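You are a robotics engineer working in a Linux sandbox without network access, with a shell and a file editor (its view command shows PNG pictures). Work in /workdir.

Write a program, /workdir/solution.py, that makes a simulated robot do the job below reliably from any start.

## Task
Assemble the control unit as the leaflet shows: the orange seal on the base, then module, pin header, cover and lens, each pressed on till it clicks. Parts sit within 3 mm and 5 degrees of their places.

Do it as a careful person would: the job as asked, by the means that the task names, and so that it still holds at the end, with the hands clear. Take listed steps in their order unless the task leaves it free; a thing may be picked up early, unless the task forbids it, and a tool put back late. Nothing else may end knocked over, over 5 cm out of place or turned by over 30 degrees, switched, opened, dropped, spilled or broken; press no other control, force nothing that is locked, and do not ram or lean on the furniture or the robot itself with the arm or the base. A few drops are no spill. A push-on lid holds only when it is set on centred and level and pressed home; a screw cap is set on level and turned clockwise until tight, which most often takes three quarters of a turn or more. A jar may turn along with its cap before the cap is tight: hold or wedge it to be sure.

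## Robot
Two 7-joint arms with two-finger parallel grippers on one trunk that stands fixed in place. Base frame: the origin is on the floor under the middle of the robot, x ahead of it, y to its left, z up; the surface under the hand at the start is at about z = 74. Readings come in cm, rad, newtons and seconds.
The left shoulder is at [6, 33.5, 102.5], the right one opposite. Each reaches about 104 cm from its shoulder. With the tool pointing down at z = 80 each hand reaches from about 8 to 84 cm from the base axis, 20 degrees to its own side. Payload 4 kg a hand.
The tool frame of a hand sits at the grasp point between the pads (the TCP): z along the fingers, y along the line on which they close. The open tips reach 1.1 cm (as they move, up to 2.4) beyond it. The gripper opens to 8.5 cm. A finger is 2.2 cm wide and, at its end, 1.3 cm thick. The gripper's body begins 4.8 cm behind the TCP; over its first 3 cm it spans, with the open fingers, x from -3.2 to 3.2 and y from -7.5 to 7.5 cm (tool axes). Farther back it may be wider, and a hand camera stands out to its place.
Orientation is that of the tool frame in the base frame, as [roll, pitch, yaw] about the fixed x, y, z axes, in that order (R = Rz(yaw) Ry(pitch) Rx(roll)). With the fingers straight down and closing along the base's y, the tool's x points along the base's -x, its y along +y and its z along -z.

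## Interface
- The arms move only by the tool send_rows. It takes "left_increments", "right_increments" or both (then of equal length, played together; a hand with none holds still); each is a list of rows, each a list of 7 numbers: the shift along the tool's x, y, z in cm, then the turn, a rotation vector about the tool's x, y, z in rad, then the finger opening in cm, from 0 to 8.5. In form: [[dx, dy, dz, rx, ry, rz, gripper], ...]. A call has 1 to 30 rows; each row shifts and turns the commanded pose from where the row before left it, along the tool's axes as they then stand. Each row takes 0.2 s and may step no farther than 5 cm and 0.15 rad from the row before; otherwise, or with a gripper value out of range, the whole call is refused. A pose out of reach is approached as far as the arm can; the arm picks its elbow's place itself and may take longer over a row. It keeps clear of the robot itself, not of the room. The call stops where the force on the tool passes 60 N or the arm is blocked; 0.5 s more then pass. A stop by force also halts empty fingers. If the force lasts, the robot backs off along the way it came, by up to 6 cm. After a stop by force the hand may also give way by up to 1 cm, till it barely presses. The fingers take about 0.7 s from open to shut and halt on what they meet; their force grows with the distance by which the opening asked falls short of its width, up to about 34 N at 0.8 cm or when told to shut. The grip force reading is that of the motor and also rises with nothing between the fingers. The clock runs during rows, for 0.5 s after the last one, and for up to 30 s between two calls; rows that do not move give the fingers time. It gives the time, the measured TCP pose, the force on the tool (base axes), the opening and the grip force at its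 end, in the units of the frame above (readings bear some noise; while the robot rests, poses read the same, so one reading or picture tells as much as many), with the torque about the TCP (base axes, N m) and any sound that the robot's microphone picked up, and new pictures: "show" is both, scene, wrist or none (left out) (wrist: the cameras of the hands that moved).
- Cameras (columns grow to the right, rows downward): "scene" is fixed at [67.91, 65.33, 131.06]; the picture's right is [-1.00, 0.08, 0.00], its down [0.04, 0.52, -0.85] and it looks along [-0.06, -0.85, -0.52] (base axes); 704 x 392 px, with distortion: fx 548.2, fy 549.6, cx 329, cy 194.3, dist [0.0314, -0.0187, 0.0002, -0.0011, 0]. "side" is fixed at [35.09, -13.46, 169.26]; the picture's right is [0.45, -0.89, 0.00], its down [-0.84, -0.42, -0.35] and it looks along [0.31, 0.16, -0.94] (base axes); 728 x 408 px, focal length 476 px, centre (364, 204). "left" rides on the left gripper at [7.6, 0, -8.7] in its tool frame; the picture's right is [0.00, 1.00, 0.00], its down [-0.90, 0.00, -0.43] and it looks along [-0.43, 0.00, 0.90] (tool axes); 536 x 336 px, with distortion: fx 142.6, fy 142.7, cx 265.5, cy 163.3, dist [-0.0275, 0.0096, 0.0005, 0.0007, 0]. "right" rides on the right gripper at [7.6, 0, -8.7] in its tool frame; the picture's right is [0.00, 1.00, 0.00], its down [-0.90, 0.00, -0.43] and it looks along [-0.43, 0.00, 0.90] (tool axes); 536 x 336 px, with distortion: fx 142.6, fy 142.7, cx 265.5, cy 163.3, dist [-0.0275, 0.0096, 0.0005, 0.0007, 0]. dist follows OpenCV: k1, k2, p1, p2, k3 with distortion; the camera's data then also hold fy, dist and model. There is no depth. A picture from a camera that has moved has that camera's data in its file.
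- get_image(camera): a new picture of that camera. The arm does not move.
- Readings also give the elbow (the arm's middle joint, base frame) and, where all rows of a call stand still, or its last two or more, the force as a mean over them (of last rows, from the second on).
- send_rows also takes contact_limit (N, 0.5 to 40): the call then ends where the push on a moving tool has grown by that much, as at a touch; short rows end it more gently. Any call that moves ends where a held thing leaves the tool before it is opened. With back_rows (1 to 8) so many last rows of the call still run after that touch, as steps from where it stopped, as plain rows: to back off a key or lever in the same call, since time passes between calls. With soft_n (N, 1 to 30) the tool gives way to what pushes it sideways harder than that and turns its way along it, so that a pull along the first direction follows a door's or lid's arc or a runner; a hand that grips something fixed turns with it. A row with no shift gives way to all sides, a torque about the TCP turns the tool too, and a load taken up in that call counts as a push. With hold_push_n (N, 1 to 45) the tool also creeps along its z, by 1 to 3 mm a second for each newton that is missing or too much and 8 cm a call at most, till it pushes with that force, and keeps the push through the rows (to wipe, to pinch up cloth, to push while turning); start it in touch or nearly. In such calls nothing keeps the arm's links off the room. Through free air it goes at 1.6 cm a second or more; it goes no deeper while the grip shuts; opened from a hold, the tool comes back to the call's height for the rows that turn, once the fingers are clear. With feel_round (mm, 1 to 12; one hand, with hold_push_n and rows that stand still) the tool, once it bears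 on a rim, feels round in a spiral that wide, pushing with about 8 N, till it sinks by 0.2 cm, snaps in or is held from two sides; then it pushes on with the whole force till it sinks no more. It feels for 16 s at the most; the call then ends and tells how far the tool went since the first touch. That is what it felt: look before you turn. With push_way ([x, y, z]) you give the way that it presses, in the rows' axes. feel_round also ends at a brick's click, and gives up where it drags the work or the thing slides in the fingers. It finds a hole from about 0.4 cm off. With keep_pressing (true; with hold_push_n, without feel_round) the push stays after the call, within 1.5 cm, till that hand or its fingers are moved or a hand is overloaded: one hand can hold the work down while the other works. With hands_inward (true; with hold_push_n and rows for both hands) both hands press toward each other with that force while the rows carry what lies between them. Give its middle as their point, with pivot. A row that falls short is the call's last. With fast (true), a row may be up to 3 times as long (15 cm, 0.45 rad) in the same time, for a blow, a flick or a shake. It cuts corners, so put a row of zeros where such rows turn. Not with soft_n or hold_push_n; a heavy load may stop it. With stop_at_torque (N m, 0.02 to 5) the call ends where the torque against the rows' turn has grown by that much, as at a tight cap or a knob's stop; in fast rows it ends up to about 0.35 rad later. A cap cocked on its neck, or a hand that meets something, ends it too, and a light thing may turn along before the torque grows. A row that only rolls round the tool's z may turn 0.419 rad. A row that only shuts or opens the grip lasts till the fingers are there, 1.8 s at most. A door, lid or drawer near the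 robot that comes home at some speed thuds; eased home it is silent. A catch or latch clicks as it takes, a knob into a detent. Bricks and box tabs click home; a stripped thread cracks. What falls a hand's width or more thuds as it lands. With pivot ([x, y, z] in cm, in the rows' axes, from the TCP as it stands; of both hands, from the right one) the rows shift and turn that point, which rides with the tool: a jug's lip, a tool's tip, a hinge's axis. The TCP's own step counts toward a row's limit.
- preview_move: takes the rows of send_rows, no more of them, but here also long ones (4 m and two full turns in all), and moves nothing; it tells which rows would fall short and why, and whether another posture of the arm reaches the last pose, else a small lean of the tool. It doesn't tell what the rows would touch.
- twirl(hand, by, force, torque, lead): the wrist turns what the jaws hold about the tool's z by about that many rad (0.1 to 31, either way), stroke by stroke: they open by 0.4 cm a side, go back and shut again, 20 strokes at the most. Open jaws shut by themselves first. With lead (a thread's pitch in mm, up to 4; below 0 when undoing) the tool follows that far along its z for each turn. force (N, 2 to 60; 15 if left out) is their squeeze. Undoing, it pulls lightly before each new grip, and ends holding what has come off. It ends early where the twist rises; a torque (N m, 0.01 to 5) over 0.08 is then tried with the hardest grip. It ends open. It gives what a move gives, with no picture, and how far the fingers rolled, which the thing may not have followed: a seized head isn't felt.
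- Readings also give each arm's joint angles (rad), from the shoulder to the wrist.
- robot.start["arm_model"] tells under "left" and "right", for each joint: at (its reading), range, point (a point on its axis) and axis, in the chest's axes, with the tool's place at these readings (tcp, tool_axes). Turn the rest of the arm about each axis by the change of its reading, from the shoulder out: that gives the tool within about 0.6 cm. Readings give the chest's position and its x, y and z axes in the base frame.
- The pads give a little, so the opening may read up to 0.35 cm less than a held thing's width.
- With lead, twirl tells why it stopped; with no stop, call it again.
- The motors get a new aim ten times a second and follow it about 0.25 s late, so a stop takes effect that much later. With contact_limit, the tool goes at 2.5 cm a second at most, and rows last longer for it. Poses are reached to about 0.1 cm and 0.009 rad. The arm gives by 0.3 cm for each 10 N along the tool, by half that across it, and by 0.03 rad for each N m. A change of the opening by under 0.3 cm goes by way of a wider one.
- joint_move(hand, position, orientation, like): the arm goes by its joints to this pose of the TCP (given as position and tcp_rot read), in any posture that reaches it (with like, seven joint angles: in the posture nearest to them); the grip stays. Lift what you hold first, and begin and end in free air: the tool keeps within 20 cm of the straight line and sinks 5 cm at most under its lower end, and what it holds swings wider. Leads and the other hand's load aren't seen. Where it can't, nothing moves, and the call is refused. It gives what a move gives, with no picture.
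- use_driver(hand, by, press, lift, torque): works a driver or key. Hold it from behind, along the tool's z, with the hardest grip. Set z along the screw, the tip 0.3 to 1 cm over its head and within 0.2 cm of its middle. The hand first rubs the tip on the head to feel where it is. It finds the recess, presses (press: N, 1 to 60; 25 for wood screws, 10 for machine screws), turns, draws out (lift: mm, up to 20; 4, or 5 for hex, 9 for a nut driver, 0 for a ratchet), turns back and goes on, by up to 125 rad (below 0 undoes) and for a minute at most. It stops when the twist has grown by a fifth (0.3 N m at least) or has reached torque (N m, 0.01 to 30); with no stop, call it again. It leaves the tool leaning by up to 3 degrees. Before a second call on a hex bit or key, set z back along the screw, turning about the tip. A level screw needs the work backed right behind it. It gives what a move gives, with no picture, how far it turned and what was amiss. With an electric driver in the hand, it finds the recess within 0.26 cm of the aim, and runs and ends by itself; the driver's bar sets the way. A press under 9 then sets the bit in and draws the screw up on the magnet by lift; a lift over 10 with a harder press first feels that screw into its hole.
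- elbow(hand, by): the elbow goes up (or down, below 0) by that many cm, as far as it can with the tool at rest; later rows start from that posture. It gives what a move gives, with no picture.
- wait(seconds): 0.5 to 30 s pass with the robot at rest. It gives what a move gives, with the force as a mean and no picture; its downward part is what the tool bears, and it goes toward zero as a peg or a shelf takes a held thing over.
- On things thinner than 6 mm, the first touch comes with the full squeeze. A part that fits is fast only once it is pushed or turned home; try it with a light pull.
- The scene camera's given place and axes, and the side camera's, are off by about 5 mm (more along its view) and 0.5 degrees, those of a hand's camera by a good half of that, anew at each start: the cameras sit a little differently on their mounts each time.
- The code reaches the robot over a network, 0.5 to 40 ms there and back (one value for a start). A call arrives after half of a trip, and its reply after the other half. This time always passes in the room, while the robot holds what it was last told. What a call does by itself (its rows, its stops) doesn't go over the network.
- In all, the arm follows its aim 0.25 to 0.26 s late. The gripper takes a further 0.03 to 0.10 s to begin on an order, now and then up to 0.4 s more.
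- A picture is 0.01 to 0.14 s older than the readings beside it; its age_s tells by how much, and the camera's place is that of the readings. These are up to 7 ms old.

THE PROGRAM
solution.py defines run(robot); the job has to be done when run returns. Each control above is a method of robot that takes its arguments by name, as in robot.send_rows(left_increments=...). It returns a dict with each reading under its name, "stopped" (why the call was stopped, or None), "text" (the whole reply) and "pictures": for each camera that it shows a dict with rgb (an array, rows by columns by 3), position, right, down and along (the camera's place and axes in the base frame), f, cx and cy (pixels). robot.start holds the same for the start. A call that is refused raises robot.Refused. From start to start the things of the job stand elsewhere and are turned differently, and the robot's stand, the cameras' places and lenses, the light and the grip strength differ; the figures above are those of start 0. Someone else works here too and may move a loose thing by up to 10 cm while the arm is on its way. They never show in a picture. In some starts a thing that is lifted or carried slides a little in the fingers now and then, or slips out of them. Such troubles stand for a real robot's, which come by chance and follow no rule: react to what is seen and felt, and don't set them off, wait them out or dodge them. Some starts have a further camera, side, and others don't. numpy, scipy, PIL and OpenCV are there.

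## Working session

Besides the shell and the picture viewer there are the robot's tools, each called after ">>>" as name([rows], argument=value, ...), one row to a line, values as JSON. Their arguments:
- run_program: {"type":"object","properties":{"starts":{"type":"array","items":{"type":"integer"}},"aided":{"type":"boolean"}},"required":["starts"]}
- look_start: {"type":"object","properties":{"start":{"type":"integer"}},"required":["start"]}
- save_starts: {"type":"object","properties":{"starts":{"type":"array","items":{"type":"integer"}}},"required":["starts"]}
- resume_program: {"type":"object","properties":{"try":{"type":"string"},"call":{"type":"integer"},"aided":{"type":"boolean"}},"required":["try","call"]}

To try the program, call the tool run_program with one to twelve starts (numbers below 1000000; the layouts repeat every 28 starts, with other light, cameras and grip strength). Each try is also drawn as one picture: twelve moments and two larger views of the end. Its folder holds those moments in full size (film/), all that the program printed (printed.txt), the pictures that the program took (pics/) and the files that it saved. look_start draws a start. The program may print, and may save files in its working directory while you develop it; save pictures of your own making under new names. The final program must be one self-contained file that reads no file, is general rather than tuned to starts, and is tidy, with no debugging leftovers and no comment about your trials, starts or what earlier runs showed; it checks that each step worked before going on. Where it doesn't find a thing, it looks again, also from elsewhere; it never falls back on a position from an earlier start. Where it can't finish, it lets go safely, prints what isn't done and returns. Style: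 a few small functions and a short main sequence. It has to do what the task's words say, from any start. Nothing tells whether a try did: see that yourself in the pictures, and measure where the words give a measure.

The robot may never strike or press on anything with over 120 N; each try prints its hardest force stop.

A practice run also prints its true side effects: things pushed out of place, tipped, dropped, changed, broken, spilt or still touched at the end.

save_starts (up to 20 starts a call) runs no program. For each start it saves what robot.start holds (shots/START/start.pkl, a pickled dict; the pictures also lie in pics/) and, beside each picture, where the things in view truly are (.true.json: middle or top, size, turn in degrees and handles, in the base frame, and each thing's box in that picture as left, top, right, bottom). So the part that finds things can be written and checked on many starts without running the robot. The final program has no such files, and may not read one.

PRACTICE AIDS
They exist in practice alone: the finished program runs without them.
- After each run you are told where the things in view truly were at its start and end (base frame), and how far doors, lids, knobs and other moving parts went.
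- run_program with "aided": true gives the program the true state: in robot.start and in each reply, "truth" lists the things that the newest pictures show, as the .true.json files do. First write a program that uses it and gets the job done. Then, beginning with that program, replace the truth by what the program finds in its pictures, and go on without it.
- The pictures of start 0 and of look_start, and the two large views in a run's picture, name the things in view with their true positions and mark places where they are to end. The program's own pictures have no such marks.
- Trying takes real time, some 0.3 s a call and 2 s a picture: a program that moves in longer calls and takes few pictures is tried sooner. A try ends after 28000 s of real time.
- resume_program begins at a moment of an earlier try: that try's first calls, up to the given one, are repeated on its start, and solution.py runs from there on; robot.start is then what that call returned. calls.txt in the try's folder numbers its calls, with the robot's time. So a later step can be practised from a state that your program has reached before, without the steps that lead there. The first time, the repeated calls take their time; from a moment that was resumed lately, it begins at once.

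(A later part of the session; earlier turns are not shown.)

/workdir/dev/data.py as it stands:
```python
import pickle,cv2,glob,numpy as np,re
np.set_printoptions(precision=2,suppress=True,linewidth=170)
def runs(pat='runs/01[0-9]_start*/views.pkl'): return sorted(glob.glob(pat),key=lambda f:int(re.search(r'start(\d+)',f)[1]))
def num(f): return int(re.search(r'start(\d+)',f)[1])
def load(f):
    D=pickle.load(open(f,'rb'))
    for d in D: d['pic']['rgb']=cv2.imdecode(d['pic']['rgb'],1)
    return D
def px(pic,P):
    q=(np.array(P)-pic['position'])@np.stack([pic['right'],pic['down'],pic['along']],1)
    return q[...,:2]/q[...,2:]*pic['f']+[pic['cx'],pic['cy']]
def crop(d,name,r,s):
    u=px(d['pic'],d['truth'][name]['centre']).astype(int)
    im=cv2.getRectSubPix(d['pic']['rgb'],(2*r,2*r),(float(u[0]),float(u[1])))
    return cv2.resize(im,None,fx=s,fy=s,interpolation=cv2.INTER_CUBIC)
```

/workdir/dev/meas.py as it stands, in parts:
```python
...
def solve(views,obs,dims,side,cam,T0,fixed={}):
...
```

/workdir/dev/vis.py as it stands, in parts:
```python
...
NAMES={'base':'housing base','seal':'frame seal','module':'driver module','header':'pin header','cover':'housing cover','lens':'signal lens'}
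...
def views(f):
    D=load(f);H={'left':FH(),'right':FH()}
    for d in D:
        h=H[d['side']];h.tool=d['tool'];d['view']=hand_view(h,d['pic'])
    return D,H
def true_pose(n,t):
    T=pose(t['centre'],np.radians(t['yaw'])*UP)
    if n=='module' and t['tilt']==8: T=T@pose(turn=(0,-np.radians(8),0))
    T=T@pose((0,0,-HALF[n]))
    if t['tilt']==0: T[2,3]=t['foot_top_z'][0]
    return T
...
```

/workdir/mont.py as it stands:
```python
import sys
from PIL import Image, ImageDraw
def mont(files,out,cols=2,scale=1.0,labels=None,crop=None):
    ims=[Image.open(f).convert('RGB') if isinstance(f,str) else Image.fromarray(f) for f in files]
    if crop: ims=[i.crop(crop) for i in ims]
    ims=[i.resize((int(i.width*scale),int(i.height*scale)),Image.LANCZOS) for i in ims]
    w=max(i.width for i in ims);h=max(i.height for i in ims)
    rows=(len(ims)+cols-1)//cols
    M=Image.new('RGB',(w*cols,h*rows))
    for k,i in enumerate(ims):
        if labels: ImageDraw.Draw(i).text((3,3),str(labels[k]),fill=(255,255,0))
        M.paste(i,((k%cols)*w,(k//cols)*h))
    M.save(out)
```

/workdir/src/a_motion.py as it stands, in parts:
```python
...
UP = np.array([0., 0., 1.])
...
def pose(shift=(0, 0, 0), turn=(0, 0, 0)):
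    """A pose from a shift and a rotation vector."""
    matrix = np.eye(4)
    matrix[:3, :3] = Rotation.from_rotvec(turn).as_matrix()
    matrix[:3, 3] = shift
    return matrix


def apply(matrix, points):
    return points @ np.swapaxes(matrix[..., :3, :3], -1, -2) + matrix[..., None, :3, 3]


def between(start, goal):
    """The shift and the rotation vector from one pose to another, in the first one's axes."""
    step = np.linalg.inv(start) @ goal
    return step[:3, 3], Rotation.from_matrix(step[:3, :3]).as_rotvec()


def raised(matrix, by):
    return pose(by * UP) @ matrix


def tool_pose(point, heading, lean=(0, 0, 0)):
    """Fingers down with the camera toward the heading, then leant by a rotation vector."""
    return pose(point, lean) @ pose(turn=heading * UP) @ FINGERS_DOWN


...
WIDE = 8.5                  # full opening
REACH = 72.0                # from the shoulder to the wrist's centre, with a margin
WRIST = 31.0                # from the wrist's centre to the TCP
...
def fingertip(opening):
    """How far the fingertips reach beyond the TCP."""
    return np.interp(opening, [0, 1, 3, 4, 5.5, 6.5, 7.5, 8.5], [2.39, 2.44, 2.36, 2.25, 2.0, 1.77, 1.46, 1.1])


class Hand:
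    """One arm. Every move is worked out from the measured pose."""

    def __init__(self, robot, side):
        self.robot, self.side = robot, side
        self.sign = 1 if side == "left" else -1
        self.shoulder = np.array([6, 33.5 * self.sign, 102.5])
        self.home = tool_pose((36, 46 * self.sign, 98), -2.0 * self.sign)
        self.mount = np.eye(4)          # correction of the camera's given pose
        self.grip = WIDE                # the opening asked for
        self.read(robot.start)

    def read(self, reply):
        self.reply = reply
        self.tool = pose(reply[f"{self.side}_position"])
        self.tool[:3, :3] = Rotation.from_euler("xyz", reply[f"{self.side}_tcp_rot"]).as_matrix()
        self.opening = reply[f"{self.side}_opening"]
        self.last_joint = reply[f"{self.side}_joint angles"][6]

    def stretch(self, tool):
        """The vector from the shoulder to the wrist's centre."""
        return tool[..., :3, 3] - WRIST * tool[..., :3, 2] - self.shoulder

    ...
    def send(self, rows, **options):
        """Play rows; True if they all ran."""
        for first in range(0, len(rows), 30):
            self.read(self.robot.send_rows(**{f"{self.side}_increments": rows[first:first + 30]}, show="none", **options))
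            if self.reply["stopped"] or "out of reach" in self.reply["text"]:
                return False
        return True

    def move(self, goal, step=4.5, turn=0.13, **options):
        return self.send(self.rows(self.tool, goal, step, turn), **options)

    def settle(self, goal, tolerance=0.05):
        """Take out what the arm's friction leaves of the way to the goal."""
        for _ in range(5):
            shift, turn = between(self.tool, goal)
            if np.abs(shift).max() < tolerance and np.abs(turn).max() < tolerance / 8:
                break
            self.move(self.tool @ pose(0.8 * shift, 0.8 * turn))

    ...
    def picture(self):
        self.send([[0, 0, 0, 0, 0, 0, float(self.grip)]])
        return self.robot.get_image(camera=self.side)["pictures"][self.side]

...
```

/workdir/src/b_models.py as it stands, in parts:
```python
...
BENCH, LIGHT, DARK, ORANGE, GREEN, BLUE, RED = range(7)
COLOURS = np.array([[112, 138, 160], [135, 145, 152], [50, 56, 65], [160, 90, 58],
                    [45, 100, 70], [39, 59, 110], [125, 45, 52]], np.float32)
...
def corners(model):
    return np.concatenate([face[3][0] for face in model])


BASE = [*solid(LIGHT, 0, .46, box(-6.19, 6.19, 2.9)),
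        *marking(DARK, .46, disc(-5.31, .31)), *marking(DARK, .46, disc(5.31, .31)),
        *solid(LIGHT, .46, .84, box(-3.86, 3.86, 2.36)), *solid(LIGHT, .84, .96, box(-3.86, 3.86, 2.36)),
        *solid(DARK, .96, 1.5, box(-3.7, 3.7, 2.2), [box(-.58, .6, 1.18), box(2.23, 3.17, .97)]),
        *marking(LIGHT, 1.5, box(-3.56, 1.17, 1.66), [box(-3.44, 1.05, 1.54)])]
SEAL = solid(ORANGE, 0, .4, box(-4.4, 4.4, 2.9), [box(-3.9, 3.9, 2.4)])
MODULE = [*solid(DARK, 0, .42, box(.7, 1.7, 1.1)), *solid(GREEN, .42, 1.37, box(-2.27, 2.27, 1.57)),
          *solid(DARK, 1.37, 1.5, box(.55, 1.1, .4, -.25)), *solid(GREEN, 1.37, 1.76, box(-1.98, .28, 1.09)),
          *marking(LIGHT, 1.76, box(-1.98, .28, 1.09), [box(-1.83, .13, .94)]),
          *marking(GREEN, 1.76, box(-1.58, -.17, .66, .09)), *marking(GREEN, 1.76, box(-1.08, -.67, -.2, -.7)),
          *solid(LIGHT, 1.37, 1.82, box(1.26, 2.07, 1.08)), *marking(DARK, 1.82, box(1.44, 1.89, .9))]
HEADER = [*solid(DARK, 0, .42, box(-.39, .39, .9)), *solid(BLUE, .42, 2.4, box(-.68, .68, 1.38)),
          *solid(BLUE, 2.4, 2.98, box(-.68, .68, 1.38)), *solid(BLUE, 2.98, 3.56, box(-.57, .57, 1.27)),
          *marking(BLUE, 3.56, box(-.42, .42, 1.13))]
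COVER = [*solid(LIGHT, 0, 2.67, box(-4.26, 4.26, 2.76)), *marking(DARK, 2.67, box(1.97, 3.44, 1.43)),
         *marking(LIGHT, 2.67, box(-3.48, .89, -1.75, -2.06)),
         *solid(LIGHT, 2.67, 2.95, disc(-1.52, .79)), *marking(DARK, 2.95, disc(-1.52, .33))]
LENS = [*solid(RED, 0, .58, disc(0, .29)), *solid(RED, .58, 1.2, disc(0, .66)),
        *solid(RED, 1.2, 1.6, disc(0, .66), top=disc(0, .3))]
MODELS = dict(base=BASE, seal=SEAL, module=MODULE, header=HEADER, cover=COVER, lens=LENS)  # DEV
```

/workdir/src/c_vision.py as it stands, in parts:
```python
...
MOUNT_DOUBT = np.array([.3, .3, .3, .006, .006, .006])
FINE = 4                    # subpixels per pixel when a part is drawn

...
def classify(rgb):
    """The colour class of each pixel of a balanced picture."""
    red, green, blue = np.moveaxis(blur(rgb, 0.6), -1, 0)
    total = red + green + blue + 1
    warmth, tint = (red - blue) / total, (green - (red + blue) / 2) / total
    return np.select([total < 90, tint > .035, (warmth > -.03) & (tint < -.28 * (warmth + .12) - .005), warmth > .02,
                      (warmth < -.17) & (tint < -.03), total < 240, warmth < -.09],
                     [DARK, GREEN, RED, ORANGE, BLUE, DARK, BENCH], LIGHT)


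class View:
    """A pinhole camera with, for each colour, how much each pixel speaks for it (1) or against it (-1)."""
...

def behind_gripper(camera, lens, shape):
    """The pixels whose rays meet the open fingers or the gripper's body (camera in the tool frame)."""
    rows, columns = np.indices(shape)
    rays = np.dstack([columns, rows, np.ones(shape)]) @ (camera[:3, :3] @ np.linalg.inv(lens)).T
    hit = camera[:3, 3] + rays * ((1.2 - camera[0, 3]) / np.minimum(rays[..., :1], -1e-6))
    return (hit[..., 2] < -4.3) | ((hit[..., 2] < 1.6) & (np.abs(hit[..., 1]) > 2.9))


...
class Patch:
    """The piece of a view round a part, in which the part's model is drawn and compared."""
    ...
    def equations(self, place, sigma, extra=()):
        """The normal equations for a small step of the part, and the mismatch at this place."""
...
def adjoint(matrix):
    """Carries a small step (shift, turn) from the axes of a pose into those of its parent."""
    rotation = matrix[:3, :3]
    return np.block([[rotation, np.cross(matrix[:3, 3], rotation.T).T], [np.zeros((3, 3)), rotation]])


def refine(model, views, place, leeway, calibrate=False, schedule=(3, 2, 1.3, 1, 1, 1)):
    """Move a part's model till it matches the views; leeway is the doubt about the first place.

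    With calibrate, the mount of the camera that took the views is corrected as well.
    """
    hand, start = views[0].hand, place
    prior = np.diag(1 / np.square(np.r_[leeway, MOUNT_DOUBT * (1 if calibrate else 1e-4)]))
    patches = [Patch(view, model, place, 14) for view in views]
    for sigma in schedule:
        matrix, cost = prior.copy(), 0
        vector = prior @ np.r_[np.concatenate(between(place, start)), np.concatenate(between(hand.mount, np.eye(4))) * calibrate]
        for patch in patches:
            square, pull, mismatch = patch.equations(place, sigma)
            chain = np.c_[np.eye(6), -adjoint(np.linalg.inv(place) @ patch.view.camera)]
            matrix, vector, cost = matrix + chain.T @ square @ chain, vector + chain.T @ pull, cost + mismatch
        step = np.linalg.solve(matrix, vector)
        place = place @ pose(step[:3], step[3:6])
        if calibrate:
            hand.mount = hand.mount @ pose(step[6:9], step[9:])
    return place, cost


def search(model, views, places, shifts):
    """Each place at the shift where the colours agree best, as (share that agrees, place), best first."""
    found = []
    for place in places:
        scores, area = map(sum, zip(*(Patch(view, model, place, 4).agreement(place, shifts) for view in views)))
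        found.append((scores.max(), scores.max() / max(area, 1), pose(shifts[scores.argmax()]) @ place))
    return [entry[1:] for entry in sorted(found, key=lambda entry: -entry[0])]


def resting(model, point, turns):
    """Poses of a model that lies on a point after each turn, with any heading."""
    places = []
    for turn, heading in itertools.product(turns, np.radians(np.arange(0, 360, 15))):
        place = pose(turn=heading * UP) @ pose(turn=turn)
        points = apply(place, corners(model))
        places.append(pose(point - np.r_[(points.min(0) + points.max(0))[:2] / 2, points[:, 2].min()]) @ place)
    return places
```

View /tmp/a.png

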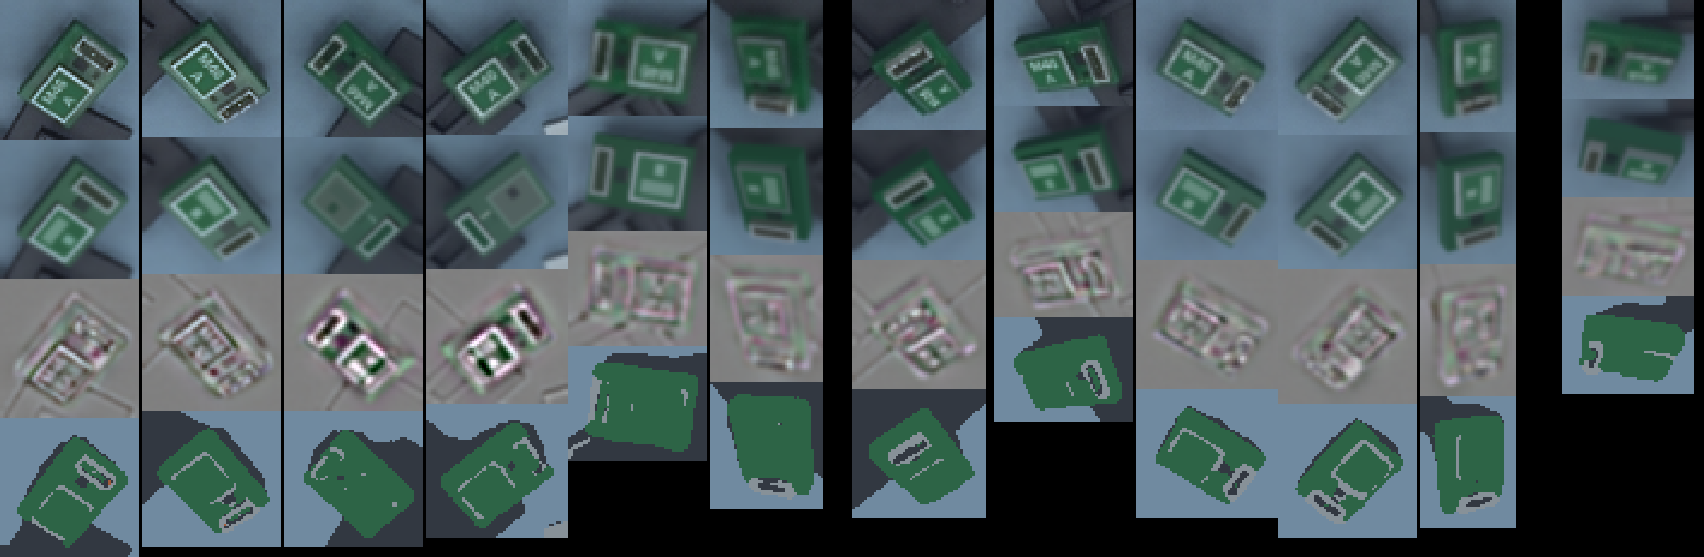

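```bash
cd /workdir && python - <<'EOF'
s=open('src/a_motion.py').read()
a=s.index('    def settle(self');
s=s[:a]+'''    def settle(self, goal, **options):
        """Take out what the arm's friction leaves of the way to the goal."""
        for _ in range(5):
            shift, turn = between(self.tool, goal)
            if np.abs(shift).max() < .04 and np.abs(turn).max() < .006:
                break
            if not self.move(self.tool @ pose(.8 * shift, .8 * turn), **options):
                break

    def stay(self, count=1):
        return self.send([[0, 0, 0, 0, 0, 0, float(self.grip)]] * count)

    def set_grip(self, opening):
        self.grip = min(opening, WIDE)
        self.stay(4)

    def reaches(self, waypoints):
        """Whether the arm can pass through all these poses."""
        legs = itertools.pairwise([self.tool, *waypoints])
        rows = [row for start, goal in legs for row in self.rows(start, goal, 25, .7)]
        try:
            return "short" not in self.robot.preview_move(**{f"{self.side}_increments": rows})["text"]
        except self.robot.Refused:
            return False

    def facing(self, point, roll, distance):
        """A pose that points at a point from a distance, leant as far as the reach demands."""
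        outward = np.r_[(point - self.shoulder)[:2], 0]
        heading = np.arctan2(outward[1], outward[0]) - self.sign * roll
        axis = np.cross(outward, UP) / np.linalg.norm(outward)
        for lean in np.arange(0, .7, .05):
            tool = tool_pose(point, heading, lean * axis) @ pose((0, 0, -distance - 6 * lean))
            if np.linalg.norm(self.stretch(tool)) < REACH - 1:
                break
        return tool

    def strain(self, tools):
        """A cost for poses near the arm's limits, infinite beyond them."""
        arm, roll = self.stretch(tools), self.roll(tools)
        length = np.linalg.norm(arm, axis=-1)
        backward = -np.sum(arm[..., :2] * tools[..., :2, 2], axis=-1) / length
        cost = .25 * excess(length, REACH - 2.5) + 3 * excess(np.abs(roll - .4), 2.2) + 10 * excess(backward, .45)
        return np.where((length < REACH) & (roll > -2.25) & (roll < 3.3), cost, np.inf)
'''
s=s.replace("REACH = 72.0 ","REACH = 72.8 ")
s=s.replace('''def raised(''','''def excess(value, limit):
    return np.maximum(value - limit, 0)


def raised(''')
s=s.replace('''class Hand:''','''def hand_outline(closed, opened):
    """Points on the hand, in the tool frame, as its fingers go from one opening to another."""
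    points = [(x, y, z) for x, width, z in ((3.2, 7.5, -4.8), (-3.2, 7.5, -4.8), (3.2, 3.5, -4.8), (-3.2, 3.5, -4.8),
                                            (10.7, 2.5, -8), (10.7, 2.5, -12), (7, 2.5, -8), (-6.2, 2.5, -9),
                                            (9.5, 4.5, -15), (-4.5, 4.5, -30)) for y in (-width, width)]
    for x, side in itertools.product((-1.1, 0, 1.1), (-1, 1)):
        points += [(x, side * (opening / 2 + out), fingertip(opening) - back) for opening, out, back in (
            (closed, .35, 0), (closed, 1.1, 0), (opened, .7, 0), (opened, 1.4, 0), (opened, 1.6, 1.7), (opened, 3.3, 3.5))]
    return np.array(points)


class Hand:''')
s=s.replace('''        self.last_joint =''','''        self.force = np.array(reply[f"{self.side}_ft_force"])
        self.clicks += reply["text"].count("snap")
        self.last_joint =''').replace('''        self.read(robot.start)''','''        self.clicks = 0
        self.read(robot.start)''')
s=s.replace('''            if self.reply["stopped"] or''','''            note(self)  # DEV
            if self.reply["stopped"] or''')
open('src/a_motion.py','w').write(s)

s=open('src/b_models.py').read()
s=s.replace('''MODELS = dict(''','''

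@dataclass
class Grip:
    """Two opposite faces of a part by which it can be held."""
    heading: float          # of the faces' length in the part; the fingers close square to it
    width: float
    length: float
    heights: tuple          # lower and upper edge of the faces
    floors: tuple           # (half width, height) of what the fingertips must stay above at the seat
    aside: float = 0        # of the faces' middle from the part's, along the closing line


@dataclass
class Part:
    name: str
    model: list
    symmetry: int = 1       # how many headings look and fit alike
    turns: tuple = ((0, 0, 0),)     # the ways it may lie, the usual one first
    tilt: float = .3        # how far it may lean when it lies the usual way
    seat: tuple = (0, 0, 0)         # its place in the base's frame
    entry: float = 0        # height above the seat at which it first meets the unit
    grips: tuple = ()

    def alike(self, place):
        return np.array([place @ pose(turn=2 * np.pi * k / self.symmetry * UP) for k in range(self.symmetry)])


QUARTER = np.pi / 2
HOUSING = Part("base", BASE, tilt=.002)
PARTS = (
    Part("seal", SEAL, 2, seat=(0, 0, .46), entry=1.05,
         grips=(Grip(0, 5.8, 8.8, (0, .4), ((1.1, .06),)),
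                Grip(0, .5, 5.4, (0, .4), (), 2.65), Grip(QUARTER, .5, 2.4, (0, .4), (), 4.15))),
    Part("module", MODULE, 1, ((0, -.14, 0), (QUARTER, 0, 0), (-QUARTER, 0, 0)), seat=(-1.19, 0, 1.08), entry=.45,
         grips=(Grip(0, 3.2, 4.6, (.42, 1.35), ((1.1, .55),)), Grip(QUARTER, 4.6, 3.2, (.42, 1.35), ((1.1, .55),)))),
    Part("header", HEADER, 2, ((0, 0, 0), (0, QUARTER, 0), (QUARTER, 0, 0)), .02, (2.7, 0, 1.08), .45,
         (Grip(0, 2.8, 1.4, (.42, 3), ((1.1, 1),)), Grip(QUARTER, 1.4, 2.8, (.42, 3), ((1.1, 1.95),)))),
    Part("cover", COVER, 1, seat=(0, 0, .88), entry=3.8, grips=(Grip(0, 5.5, 8.5, (0, 2.67), ((1.1, .6),)),)),
    Part("lens", LENS, 24, ((0, 0, 0), (0, QUARTER, 0)), .02, (-1.53, 0, 3.27), .6,
         (Grip(0, 1.34, .5, (.58, 1.25), ((.42, .66), (1.1, .4))),)))
MODELS = dict(''')
open('src/b_models.py','w').write(s)

s=open('src/c_vision.py').read()
s=s.replace("(warmth < -.17) & (tint < -.03), total < 240, warmth < -.09],","(warmth < -.17) & (tint < -.03), total < np.where(warmth < -.1, 190, 240), warmth < -.09],")
a=s.index('def behind_gripper');b=s.index('CELL =')
s=s[:a]+'''def behind_gripper(view):
    """The pixels whose rays meet the fingers, the gripper's body or what it holds."""
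    camera = np.linalg.inv(view.hand.tool) @ view.camera
    rows, columns = np.indices(view.rgb.shape[:2])
    rays = np.dstack([columns, rows, np.ones_like(rows)]) @ (camera[:3, :3] @ np.linalg.inv(view.lens)).T
    _, y, z = np.moveaxis(camera[:3, 3] + rays * ((1.2 - camera[0, 3]) / np.minimum(rays[..., :1], -1e-6)), -1, 0)
    return (z < -4.3) | ((z < 1.6) & (np.abs(y) > 2.9)) if view.hand.grip == WIDE else z < 5


def hand_view(hand, picture):
    """The hand camera's picture, undistorted and balanced by the bench's colour."""
    given = pose(picture["position"])
    given[:3, :3] = np.c_[picture["right"], picture["down"], picture["along"]]
    lens = np.array([[picture["f"], 0, picture["cx"]], [0, picture.get("fy", picture["f"]), picture["cy"]], [0, 0, 1]])
    view = View(given, lens, hand)
    view.rgb = np.float32(cv2.undistort(picture["rgb"], lens, np.array(picture.get("dist", np.zeros(5)))))
    view.hidden = behind_gripper(view) | (view.rgb.max(axis=2) == 0)
    middle = np.mgrid[52:78:1., -40:40:1., BENCH_HEIGHT:BENCH_HEIGHT + 1].reshape(3, -1).T
    view.rgb *= COLOURS[BENCH] / np.nanmedian(view.sample(view.rgb, middle), axis=0)
    view.classes = classify(view.rgb)
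    view.evidence = np.float32([np.where(view.classes == colour, 1, -1) for colour in range(len(COLOURS))])
    return view


'''+s[b:]
s=s.replace("FINE = 4 ","BENCH_HEIGHT = 74.0         # about; a touch tells more\nFINE = 4 ")
a=s.index('def refine');b=s.index('def search')
s=s[:a]+'''@dataclass
class Belief:
    """Where a part is expected, and the doubt about that as shifts and turns in some frame."""
    place: np.ndarray
    frame: np.ndarray
    doubt: tuple


def refine(model, views, place, belief, blurs, calibrate=False):
    """Move a model till it matches the views. Gives its place, and the mismatch with and without it.

    With calibrate, the mount of the camera that took the views is corrected as well.
    """
    hand, frame, inverse = views[0].hand, belief.frame, np.linalg.inv
    prior = np.diag(1 / np.square(np.r_[belief.doubt, MOUNT_DOUBT * (1 if calibrate else 1e-4)]))
    patches = [Patch(view, model, place, 12) for view in views]
    for sigma in blurs:
        strayed = between(frame, place @ inverse(belief.place) @ frame) + between(np.eye(4), hand.mount if calibrate else np.eye(4))
        matrix, vector, mismatch = prior, -prior @ np.concatenate(strayed), 0
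        for patch in patches:
            square, pull, cost = patch.equations(place, sigma)
            chain = np.c_[adjoint(inverse(place) @ frame), -adjoint(inverse(place) @ patch.view.camera)]
            matrix, vector, mismatch = matrix + chain.T @ square @ chain, vector + chain.T @ pull, mismatch + cost
        step = np.linalg.solve(matrix, vector)
        place = frame @ pose(step[:3], step[3:6]) @ inverse(frame) @ place
        if calibrate:
            hand.mount = hand.mount @ pose(step[6:9], step[9:])
    return place, mismatch


def best_fit(model, views, starts, calibrate=False):
    """Of several (place, belief), the one that explains most; gives its place and the share explained."""
    fits = [(*refine(model, views, place, belief, (3, 2, 2, 1.3)), belief) for place, belief in starts]
    place, _, belief = max(fits, key=lambda fit: fit[1][1] - fit[1][0])
    place, mismatch = refine(model, views, place, belief, (2, 1.3, 1, 1, 1) if calibrate else (1, 1, 1), calibrate)
    return place, 1 - mismatch[0] / max(mismatch[1], 1)


'''+s[b:]
a=s.index('def resting')
s=s[:a]+'''def middle_of(model, place):
    points = corners(model)
    return apply(place, (points.min(axis=0) + points.max(axis=0))[None] / 2)[0]


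def resting(model, point, turn, headings=np.radians(np.arange(0, 360, 15))):
    """Poses of a model that lies on a point after a turn, one for each heading."""
    lying = pose(turn=turn)
    foot = np.r_[middle_of(model, lying)[:2], apply(lying, corners(model))[:, 2].min()]
    return [pose(point, heading * UP) @ pose(-foot) @ lying for heading in headings]
'''
open('src/c_vision.py','w').write(s)
EOF
cat > src/d_plan.py <<'EOF'


# ---------------------------------------------------------------- choosing a grasp

LEANS = np.radians([0, 6, -6, 12, -12, 18, -18, 25, -25, 33, -33, 42, -42, 52, -52, 62, -62, 70, -70])
TALLEST = np.array([0, 3.1, 1.35, 2, 3.1, 4.7, 3])     # what each colour can reach above the bench
CLEAR = 5.3                 # height above the bench at which hands and parts travel
PLAY = 1.3                  # how much wider than the part the fingers come down


@dataclass
class Plan:
    hand: Hand
    grip: Grip
    hold: np.ndarray        # the tool in the part's frame
    pick: np.ndarray        # the tool in the part's frame, as it takes hold
    goal: np.ndarray        # where the part is to go
    direct: bool            # onto the unit, or else to a better place on the bench


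def holds(grip):
    """Tool poses in the part's frame, with a cost for each and whether it leaves room at the seat."""
    face = np.stack(np.meshgrid(np.linspace(-.5, .5, 45) * grip.length, 0, np.linspace(*grip.heights, 12)), -1).reshape(-1, 3)
    reach = max(grip.length / 2 - 1.2, .6)
    found = []
    for lean, along, lift in itertools.product(LEANS, np.linspace(-reach, reach, 7), (0, .3, .7)):
        floors = grip.floors or ((1.1, grip.heights[0] + .06),)
        tip = max(height + min(1.1 * abs(np.sin(lean)), (half + along * np.sign(lean)) * abs(np.tan(lean)) if half < 1 else 9)
                  for half, height in floors)
        pad = tool_pose((along, 0, tip + lift), 0, (0, lean, 0))
        x, _, z = apply(np.linalg.inv(pad), face).T
        touching = face[(np.abs(x) < 1.05) & (z < 0) & (z > -3.7)]
        if len(touching):
            tool = pose(turn=grip.heading * UP) @ pose((0, grip.aside, 0)) @ pad @ pose((0, 0, -fingertip(grip.width)))
            found += [(tool @ pose(turn=flip * UP), len(touching), abs(touching[:, 0].mean()) + grip.aside, lean) for flip in (0, np.pi)]
    tools, area, offset, lean = map(np.array, zip(*found))
    cost = 4 * (1 - area / area.max()) ** 2 + .25 * offset + lean ** 2
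    return tools[cost < 4], cost[cost < 4]


def hindrance(bench, points, views):
    """How deep each set of points lies in things; views show where low places are free."""
    height = points[..., 2] - bench.height
    ceiling = np.full(height.shape, CLEAR - 1.3)
    for view in views:
        ceiling = np.fmin(ceiling, view.sample(TALLEST[view.classes], points))
    depth = np.minimum(excess(ceiling, height), .5) + 20 * excess(-height, 0) + excess(bench.leaflet_height(points), height)
    return depth.sum(axis=-1)


def pose_costs(bench, hand, grip, tools, views):
    """The cost of having the hand at these poses, and of rising from them."""
    outline = hand_outline(grip.width, grip.width + PLAY)
    cost = np.maximum(hand.strain(tools), hand.strain(raised(tools, CLEAR)))
    possible = np.isfinite(cost)
    cost[possible] += hindrance(bench, apply(tools[possible], outline if views else outline[outline[:, 2] < 0]), views)
    return cost


def plans(bench, part, place, views, goals, direct, failed):
    """(cost, plan) for the best ways to bring a part to one of the goals, which are (pose, cost)."""
    found = []
    sways = np.array([pose(turn=(angle, 0, 0)) for angle in (0, .09, -.09, .18, -.18)])
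    for hand, grip in itertools.product(bench.hands, part.grips):
        if direct and not grip.floors:
            continue
        tools, cost = holds(grip)
        picks = (part.alike(np.eye(4))[:, None, None] @ tools @ sways[:, None]).reshape(-1, *tools.shape)
        taking = pose_costs(bench, hand, grip, place @ picks, views)
        taking += np.tile(np.abs(sways[:, 1, 2]) * (6 + 20 * (np.ptp(grip.heights) < .8)), part.symmetry)[:, None]
        for tool in failed:
            taking += 2 * (np.abs(place @ picks - tool).max(axis=(-1, -2)) < .5)
        giving = np.array([pose_costs(bench, hand, grip, goal @ tools, []) + extra for goal, extra in goals])
        total = cost + taking.min(axis=0) + giving.min(axis=0)
        found += [(total[i], Plan(hand, grip, tools[i], picks[taking[:, i].argmin(), i], goals[giving[:, i].argmin()][0], direct))
                  for i in np.argsort(total)[:8] if np.isfinite(total[i])]
    return found
EOF
cat > /tmp/t.py <<'EOF'
exec(open('/workdir/dev/vis.py').read())
exec(open('/workdir/src/d_plan.py').read())
import json
def note(h): pass
class B:
    height=74
    def leaflet_height(s,p): return 0*p[...,2]
for s in range(28):
    class R: start=pickle.load(open(f'shots/{s}/start.pkl','rb'))
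    th={}
    for f in glob.glob(f'shots/{s}/pics/*.true.json'):
        for t in json.load(open(f))['things']: th[t['name']]=t
    b=B();b.hands=[Hand(R,'left'),Hand(R,'right')];base=true_pose('base',th['housing base']);row=[]
    class V:
        classes=np.zeros((2,2),int)
        def sample(s,im,p): return 0*p[...,2]
    t0=time.time()
    for part in PARTS:
        t=th[NAMES[part.name]];P=true_pose(part.name,t)
        if t['tilt']==90: P=resting(part.model,np.r_[t['centre'][:2],74],part.turns[1],[1.])[0]
        pl=plans(b,part,P,[V()],[(g,0) for g in part.alike(base@pose(part.seat))],True,[])
        if not pl: row.append('   --- none ---   ');continue
        c,p=min(pl,key=lambda x:x[0]);k=P@p.pick
        row.append('%4.1f %s w%.1f l%2.0f/%2.0f'%(c,p.hand.side[0],p.grip.width,np.degrees(np.arccos(-k[2,2])),np.degrees(np.arccos(-(p.goal@p.hold)[2,2]))))
    print('%2d'%s,' | '.join(row),'%.1fs'%(time.time()-t0))
EOF
python /tmp/t.py
```

```text
 0  3.0 l w5.8 l 0/ 0 |  0.3 r w3.2 l 2/ 6 |  0.0 l w1.4 l 0/ 0 |  1.3 r w5.5 l 0/ 0 |  0.0 l w1.3 l 6/ 6 2.3s
 1  3.0 l w5.8 l 0/ 0 |  0.0 l w3.2 l 8/ 0 |  0.1 l w2.8 l12/12 |  0.9 l w5.5 l 0/ 0 |  0.0 r w1.3 l 6/ 6 2.4s
 2  3.0 l w5.8 l 0/ 0 |  0.0 l w3.2 l 0/ 0 |  0.0 l w1.4 l 0/ 0 |  0.9 r w5.5 l 0/ 0 |  0.0 r w1.3 l 6/ 6 2.0s
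 3  3.1 l w5.8 l 0/ 0 |  0.0 l w3.2 l 8/ 0 |  0.0 r w1.4 l 0/ 0 |  0.9 r w5.5 l 0/ 0 |  0.0 r w1.3 l 6/ 6 2.1s
 4  5.3 r w5.8 l12/12 |  0.9 r w4.6 l18/18 |  0.0 r w1.4 l 0/ 0 |  1.1 r w5.5 l 6/ 6 |  0.0 r w1.3 l 6/ 6 2.3s
 5  3.0 l w5.8 l 0/ 0 |  0.5 l w4.6 l10/ 6 |  0.1 r w2.8 l18/18 |  0.9 r w5.5 l 0/ 0 |  0.0 l w1.3 l 6/ 6 2.6s
 6  3.0 l w5.8 l 0/nan |  0.0 l w3.2 l 8/nan |  0.0 r w1.4 l 0/nan |  1.2 r w5.5 l12/12 |  0.0 l w1.3 l 6/ 6 1.9s
 7  3.1 l w5.8 l 0/nan |  0.0 l w3.2 l 8/nan |  0.0 l w1.4 l 0/nan |  0.9 l w5.5 l 0/nan |  0.0 l w1.3 l 6/ 6 1.9s
 8  3.6 r w5.8 l 0/ 0 |  1.8 l w3.2 l33/25 |  0.0 r w1.4 l 0/ 0 |  2.0 r w5.5 l 6/ 6 |  0.0 r w1.3 l12/12 1.9s
 9  3.0 l w5.8 l 0/ 0 |  0.1 r w3.2 l 8/ 0 |  0.0 l w1.4 l 0/ 0 |  1.7 l w5.5 l25/25 |  0.0 l w1.3 l 6/ 6 2.0s
10  3.0 r w5.8 l 0/ 0 |  0.2 l w3.2 l 2/ 6 |  0.0 l w1.4 l 0/ 0 |  0.9 r w5.5 lnan/ 0 |  0.0 r w1.3 l 6/ 6 2.0s
11  3.0 l w5.8 l 0/ 0 |  0.0 l w3.2 l 8/ 0 |  0.0 l w1.4 l 0/ 0 |  0.9 l w5.5 l 0/ 0 |  0.0 l w1.3 l 6/ 6 1.8s
12  3.0 r w5.8 lnan/nan |  0.1 l w4.6 l 6/ 6 |  0.1 l w2.8 l18/18 |  1.2 l w5.5 l 6/ 6 |  0.0 r w1.3 l 6/ 6 3.1s
13  3.0 r w5.8 l 0/ 0 |  0.0 l w3.2 l 8/ 0 |  4.3 l w2.8 l39/52 |  1.8 r w5.5 l 0/ 0 |  0.0 l w1.3 l 6/ 6 3.2s
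14  3.5 l w5.8 l 6/ 6 |  0.4 r w3.2 l 4/12 |  0.0 r w1.4 l 0/ 0 |  0.9 r w5.5 l 0/ 0 |  0.0 r w1.3 l 6/ 6 2.2s
15  3.0 l w5.8 l 0/ 0 |  0.0 l w4.6 l 0/ 0 |  0.0 l w1.4 l 0/ 0 |  0.9 l w5.5 l 0/ 0 |  0.0 l w1.3 l 6/ 6 2.1s
16  5.8 r w5.8 l18/18 |  0.0 l w3.2 l 8/nan |  0.2 r w1.4 l12/12 |  0.9 r w5.5 l 0/nan |  0.0 l w1.3 l12/12 2.7s
17  3.1 l w5.8 l 0/ 0 |  1.6 l w3.2 l11/ 6 |  0.1 l w1.4 l 6/ 6 |  0.9 r w5.5 l 0/ 0 |  0.0 l w1.3 l 6/ 6 3.0s
18  3.4 l w5.8 l 0/ 0 |  0.2 l w3.2 l14/ 6 |  0.1 l w2.8 l12/12 |  1.2 l w5.5 l 6/ 6 |  0.0 r w1.3 l12/12 1.7s
19  3.0 l w5.8 l 0/ 0 |  0.0 l w3.2 l 0/ 0 |  0.0 l w2.8 l 6/ 6 |  1.7 l w5.5 l 6/ 6 |  0.1 l w1.3 l18/18 1.6s
20  3.0 l w5.8 l 0/nan |  1.4 r w3.2 l11/ 6 |  0.0 l w1.4 l 0/nan |  0.9 r w5.5 l 0/nan |  0.0 r w1.3 l 6/ 6 2.0s
21  3.0 l w5.8 l 0/ 0 |  1.5 l w4.6 l20/18 |  0.0 l w1.4 lnan/ 0 |  0.9 r w5.5 l 0/ 0 |  0.0 l w1.3 l 6/ 6 1.7s
22  3.0 l w5.8 l 0/ 0 |  0.4 r w3.2 l 8/ 0 |  0.0 l w2.8 l 6/ 6 |  0.9 r w5.5 l 0/ 0 |  0.0 r w1.3 l 6/ 6 1.7s
23  6.9 l w5.8 l25/25 |  0.3 r w3.2 l 2/ 6 |  0.3 r w2.8 l25/25 |  0.9 r w5.5 l 0/ 0 |  0.0 r w1.3 l 6/ 6 1.7s
24  3.0 r w5.8 l 0/ 0 |  0.3 r w3.2 l 0/ 0 |  0.4 l w2.8 l33/33 |  1.0 r w5.5 l 0/ 0 |  0.0 r w1.3 l 6/ 6 1.8s
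25  3.0 l w5.8 l 0/ 0 |  0.5 l w4.6 l10/ 6 |  0.0 l w1.4 l 0/ 0 |  0.9 r w5.5 l 0/ 0 |  0.0 l w1.3 l12/12 1.6s
26    --- none ---    |  0.5 r w4.6 l10/ 6 |  1.2 r w1.4 l33/33 |  1.1 r w5.5 l 6/ 6 |  0.0 r w1.3 l12/12 1.6s
27  3.0 r w5.8 l 0/nan |  0.3 l w3.2 l 2/ 6 |  0.0 r w1.4 l 0/nan |  0.9 r w5.5 l 0/nan |  0.0 r w1.3 l 6/ 6 1.7s/tmp/t.py:24: RuntimeWarning: invalid value encountered in arccos
  row.append('%4.1f %s w%.1f l%2.0f/%2.0f'%(c,p.hand.side[0],p.grip.width,np.degrees(np.arccos(-k[2,2])),np.degrees(np.arccos(-(p.goal@p.hold)[2,2]))))
```

```bash
cd /workdir && ls -la . src dev runs | head -120 && wc -l src/* dev/*.py
```

```text
.:
total 48
drwxr-xr-x  8 agent agent 4096 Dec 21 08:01 .
drwxr-xr-x 22 root  root  4096 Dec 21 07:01 ..
drwxr-xr-x  2 agent agent 4096 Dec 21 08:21 dev
-rw-r--r--  1 agent agent  641 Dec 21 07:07 mont.py
drwxr-xr-x  2 agent agent 4096 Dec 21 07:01 pics
drwxr-xr-x 23 agent agent 4096 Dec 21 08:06 runs
drwxr-xr-x 30 agent agent 4096 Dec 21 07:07 shots
-rw-r--r--  1 agent agent 8159 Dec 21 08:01 solution.py
drwxr-xr-x  2 agent agent 4096 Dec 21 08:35 src
drwxr-xr-x  3 agent agent 4096 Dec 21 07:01 start0
-rw-r--r--  1 agent agent  571 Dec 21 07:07 tab.py

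dev:
total 60
drwxr-xr-x 2 agent agent 4096 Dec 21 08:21 .
drwxr-xr-x 8 agent agent 4096 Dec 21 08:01 ..
-rw-r--r-- 1 agent agent 4247 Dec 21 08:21 b_models_param.py
-rw-r--r-- 1 agent agent 2097 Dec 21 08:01 c1.py
-rw-r--r-- 1 agent agent  794 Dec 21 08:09 data.py
-rw-r--r-- 1 agent agent  307 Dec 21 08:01 devlib.py
-rw-r--r-- 1 agent agent 3047 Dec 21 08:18 dims.py
-rw-r--r-- 1 agent agent 1005 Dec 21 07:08 e1.py
-rw-r--r-- 1 agent agent 1038 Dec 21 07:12 e2.py
-rw-r--r-- 1 agent agent 1956 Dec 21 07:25 e3.py
-rw-r--r-- 1 agent agent 2692 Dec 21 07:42 e4.py
-rw-r--r-- 1 agent agent 3222 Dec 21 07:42 lib0.py
-rw-r--r-- 1 agent agent 1596 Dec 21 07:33 meas.py
-rw-r--r-- 1 agent agent 2040 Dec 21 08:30 vis.py

runs:
total 92
drwxr-xr-x 23 agent agent 4096 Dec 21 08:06 .
drwxr-xr-x  8 agent agent 4096 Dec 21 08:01 ..
drwxr-xr-x  4 agent agent 4096 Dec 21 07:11 003_start0
drwxr-xr-x  4 agent agent 4096 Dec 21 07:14 004_start0
drwxr-xr-x  4 agent agent 4096 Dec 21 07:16 005_start0
drwxr-xr-x  4 agent agent 4096 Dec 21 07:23 006_start0
drwxr-xr-x  4 agent agent 4096 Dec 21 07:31 007_start20
drwxr-xr-x  4 agent agent 4096 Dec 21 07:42 008_start7
drwxr-xr-x  4 agent agent 4096 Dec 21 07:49 009_start7
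drwxr-xr-x  4 agent agent 4096 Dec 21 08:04 010_start13
drwxr-xr-x  4 agent agent 4096 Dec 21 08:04 010_start23
drwxr-xr-x  4 agent agent 4096 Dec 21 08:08 011_start0
drwxr-xr-x  4 agent agent 4096 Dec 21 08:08 011_start1
drwxr-xr-x  4 agent agent 4096 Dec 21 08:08 011_start12
drwxr-xr-x  4 agent agent 4096 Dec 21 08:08 011_start15
drwxr-xr-x  4 agent agent 4096 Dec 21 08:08 011_start19
drwxr-xr-x  4 agent agent 4096 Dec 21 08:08 011_start2
drwxr-xr-x  4 agent agent 4096 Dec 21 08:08 011_start24
drwxr-xr-x  4 agent agent 4096 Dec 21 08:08 011_start3
drwxr-xr-x  4 agent agent 4096 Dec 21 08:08 011_start4
drwxr-xr-x  4 agent agent 4096 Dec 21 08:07 011_start5
drwxr-xr-x  4 agent agent 4096 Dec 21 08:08 011_start8
drwxr-xr-x  4 agent agent 4096 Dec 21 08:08 011_start9

src:
total 48
drwxr-xr-x 2 agent agent  4096 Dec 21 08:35 .
drwxr-xr-x 8 agent agent  4096 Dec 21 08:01 ..
-rw-r--r-- 1 agent agent  7818 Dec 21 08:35 a_motion.py
-rw-r--r-- 1 agent agent  5525 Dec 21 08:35 b_models.py
-rw-r--r-- 1 agent agent 13954 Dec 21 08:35 c_vision.py
-rw-r--r-- 1 agent agent  4206 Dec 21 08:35 d_plan.py
  182 src/a_motion.py
  110 src/b_models.py
  258 src/c_vision.py
   77 src/d_plan.py
   69 dev/b_models_param.py
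   34 dev/c1.py
   15 dev/data.py
   10 dev/devlib.py
   52 dev/dims.py
   23 dev/e1.py
   24 dev/e2.py
   37 dev/e3.py
   45 dev/e4.py
   63 dev/lib0.py
   26 dev/meas.py
   39 dev/vis.py
 1064 total
```

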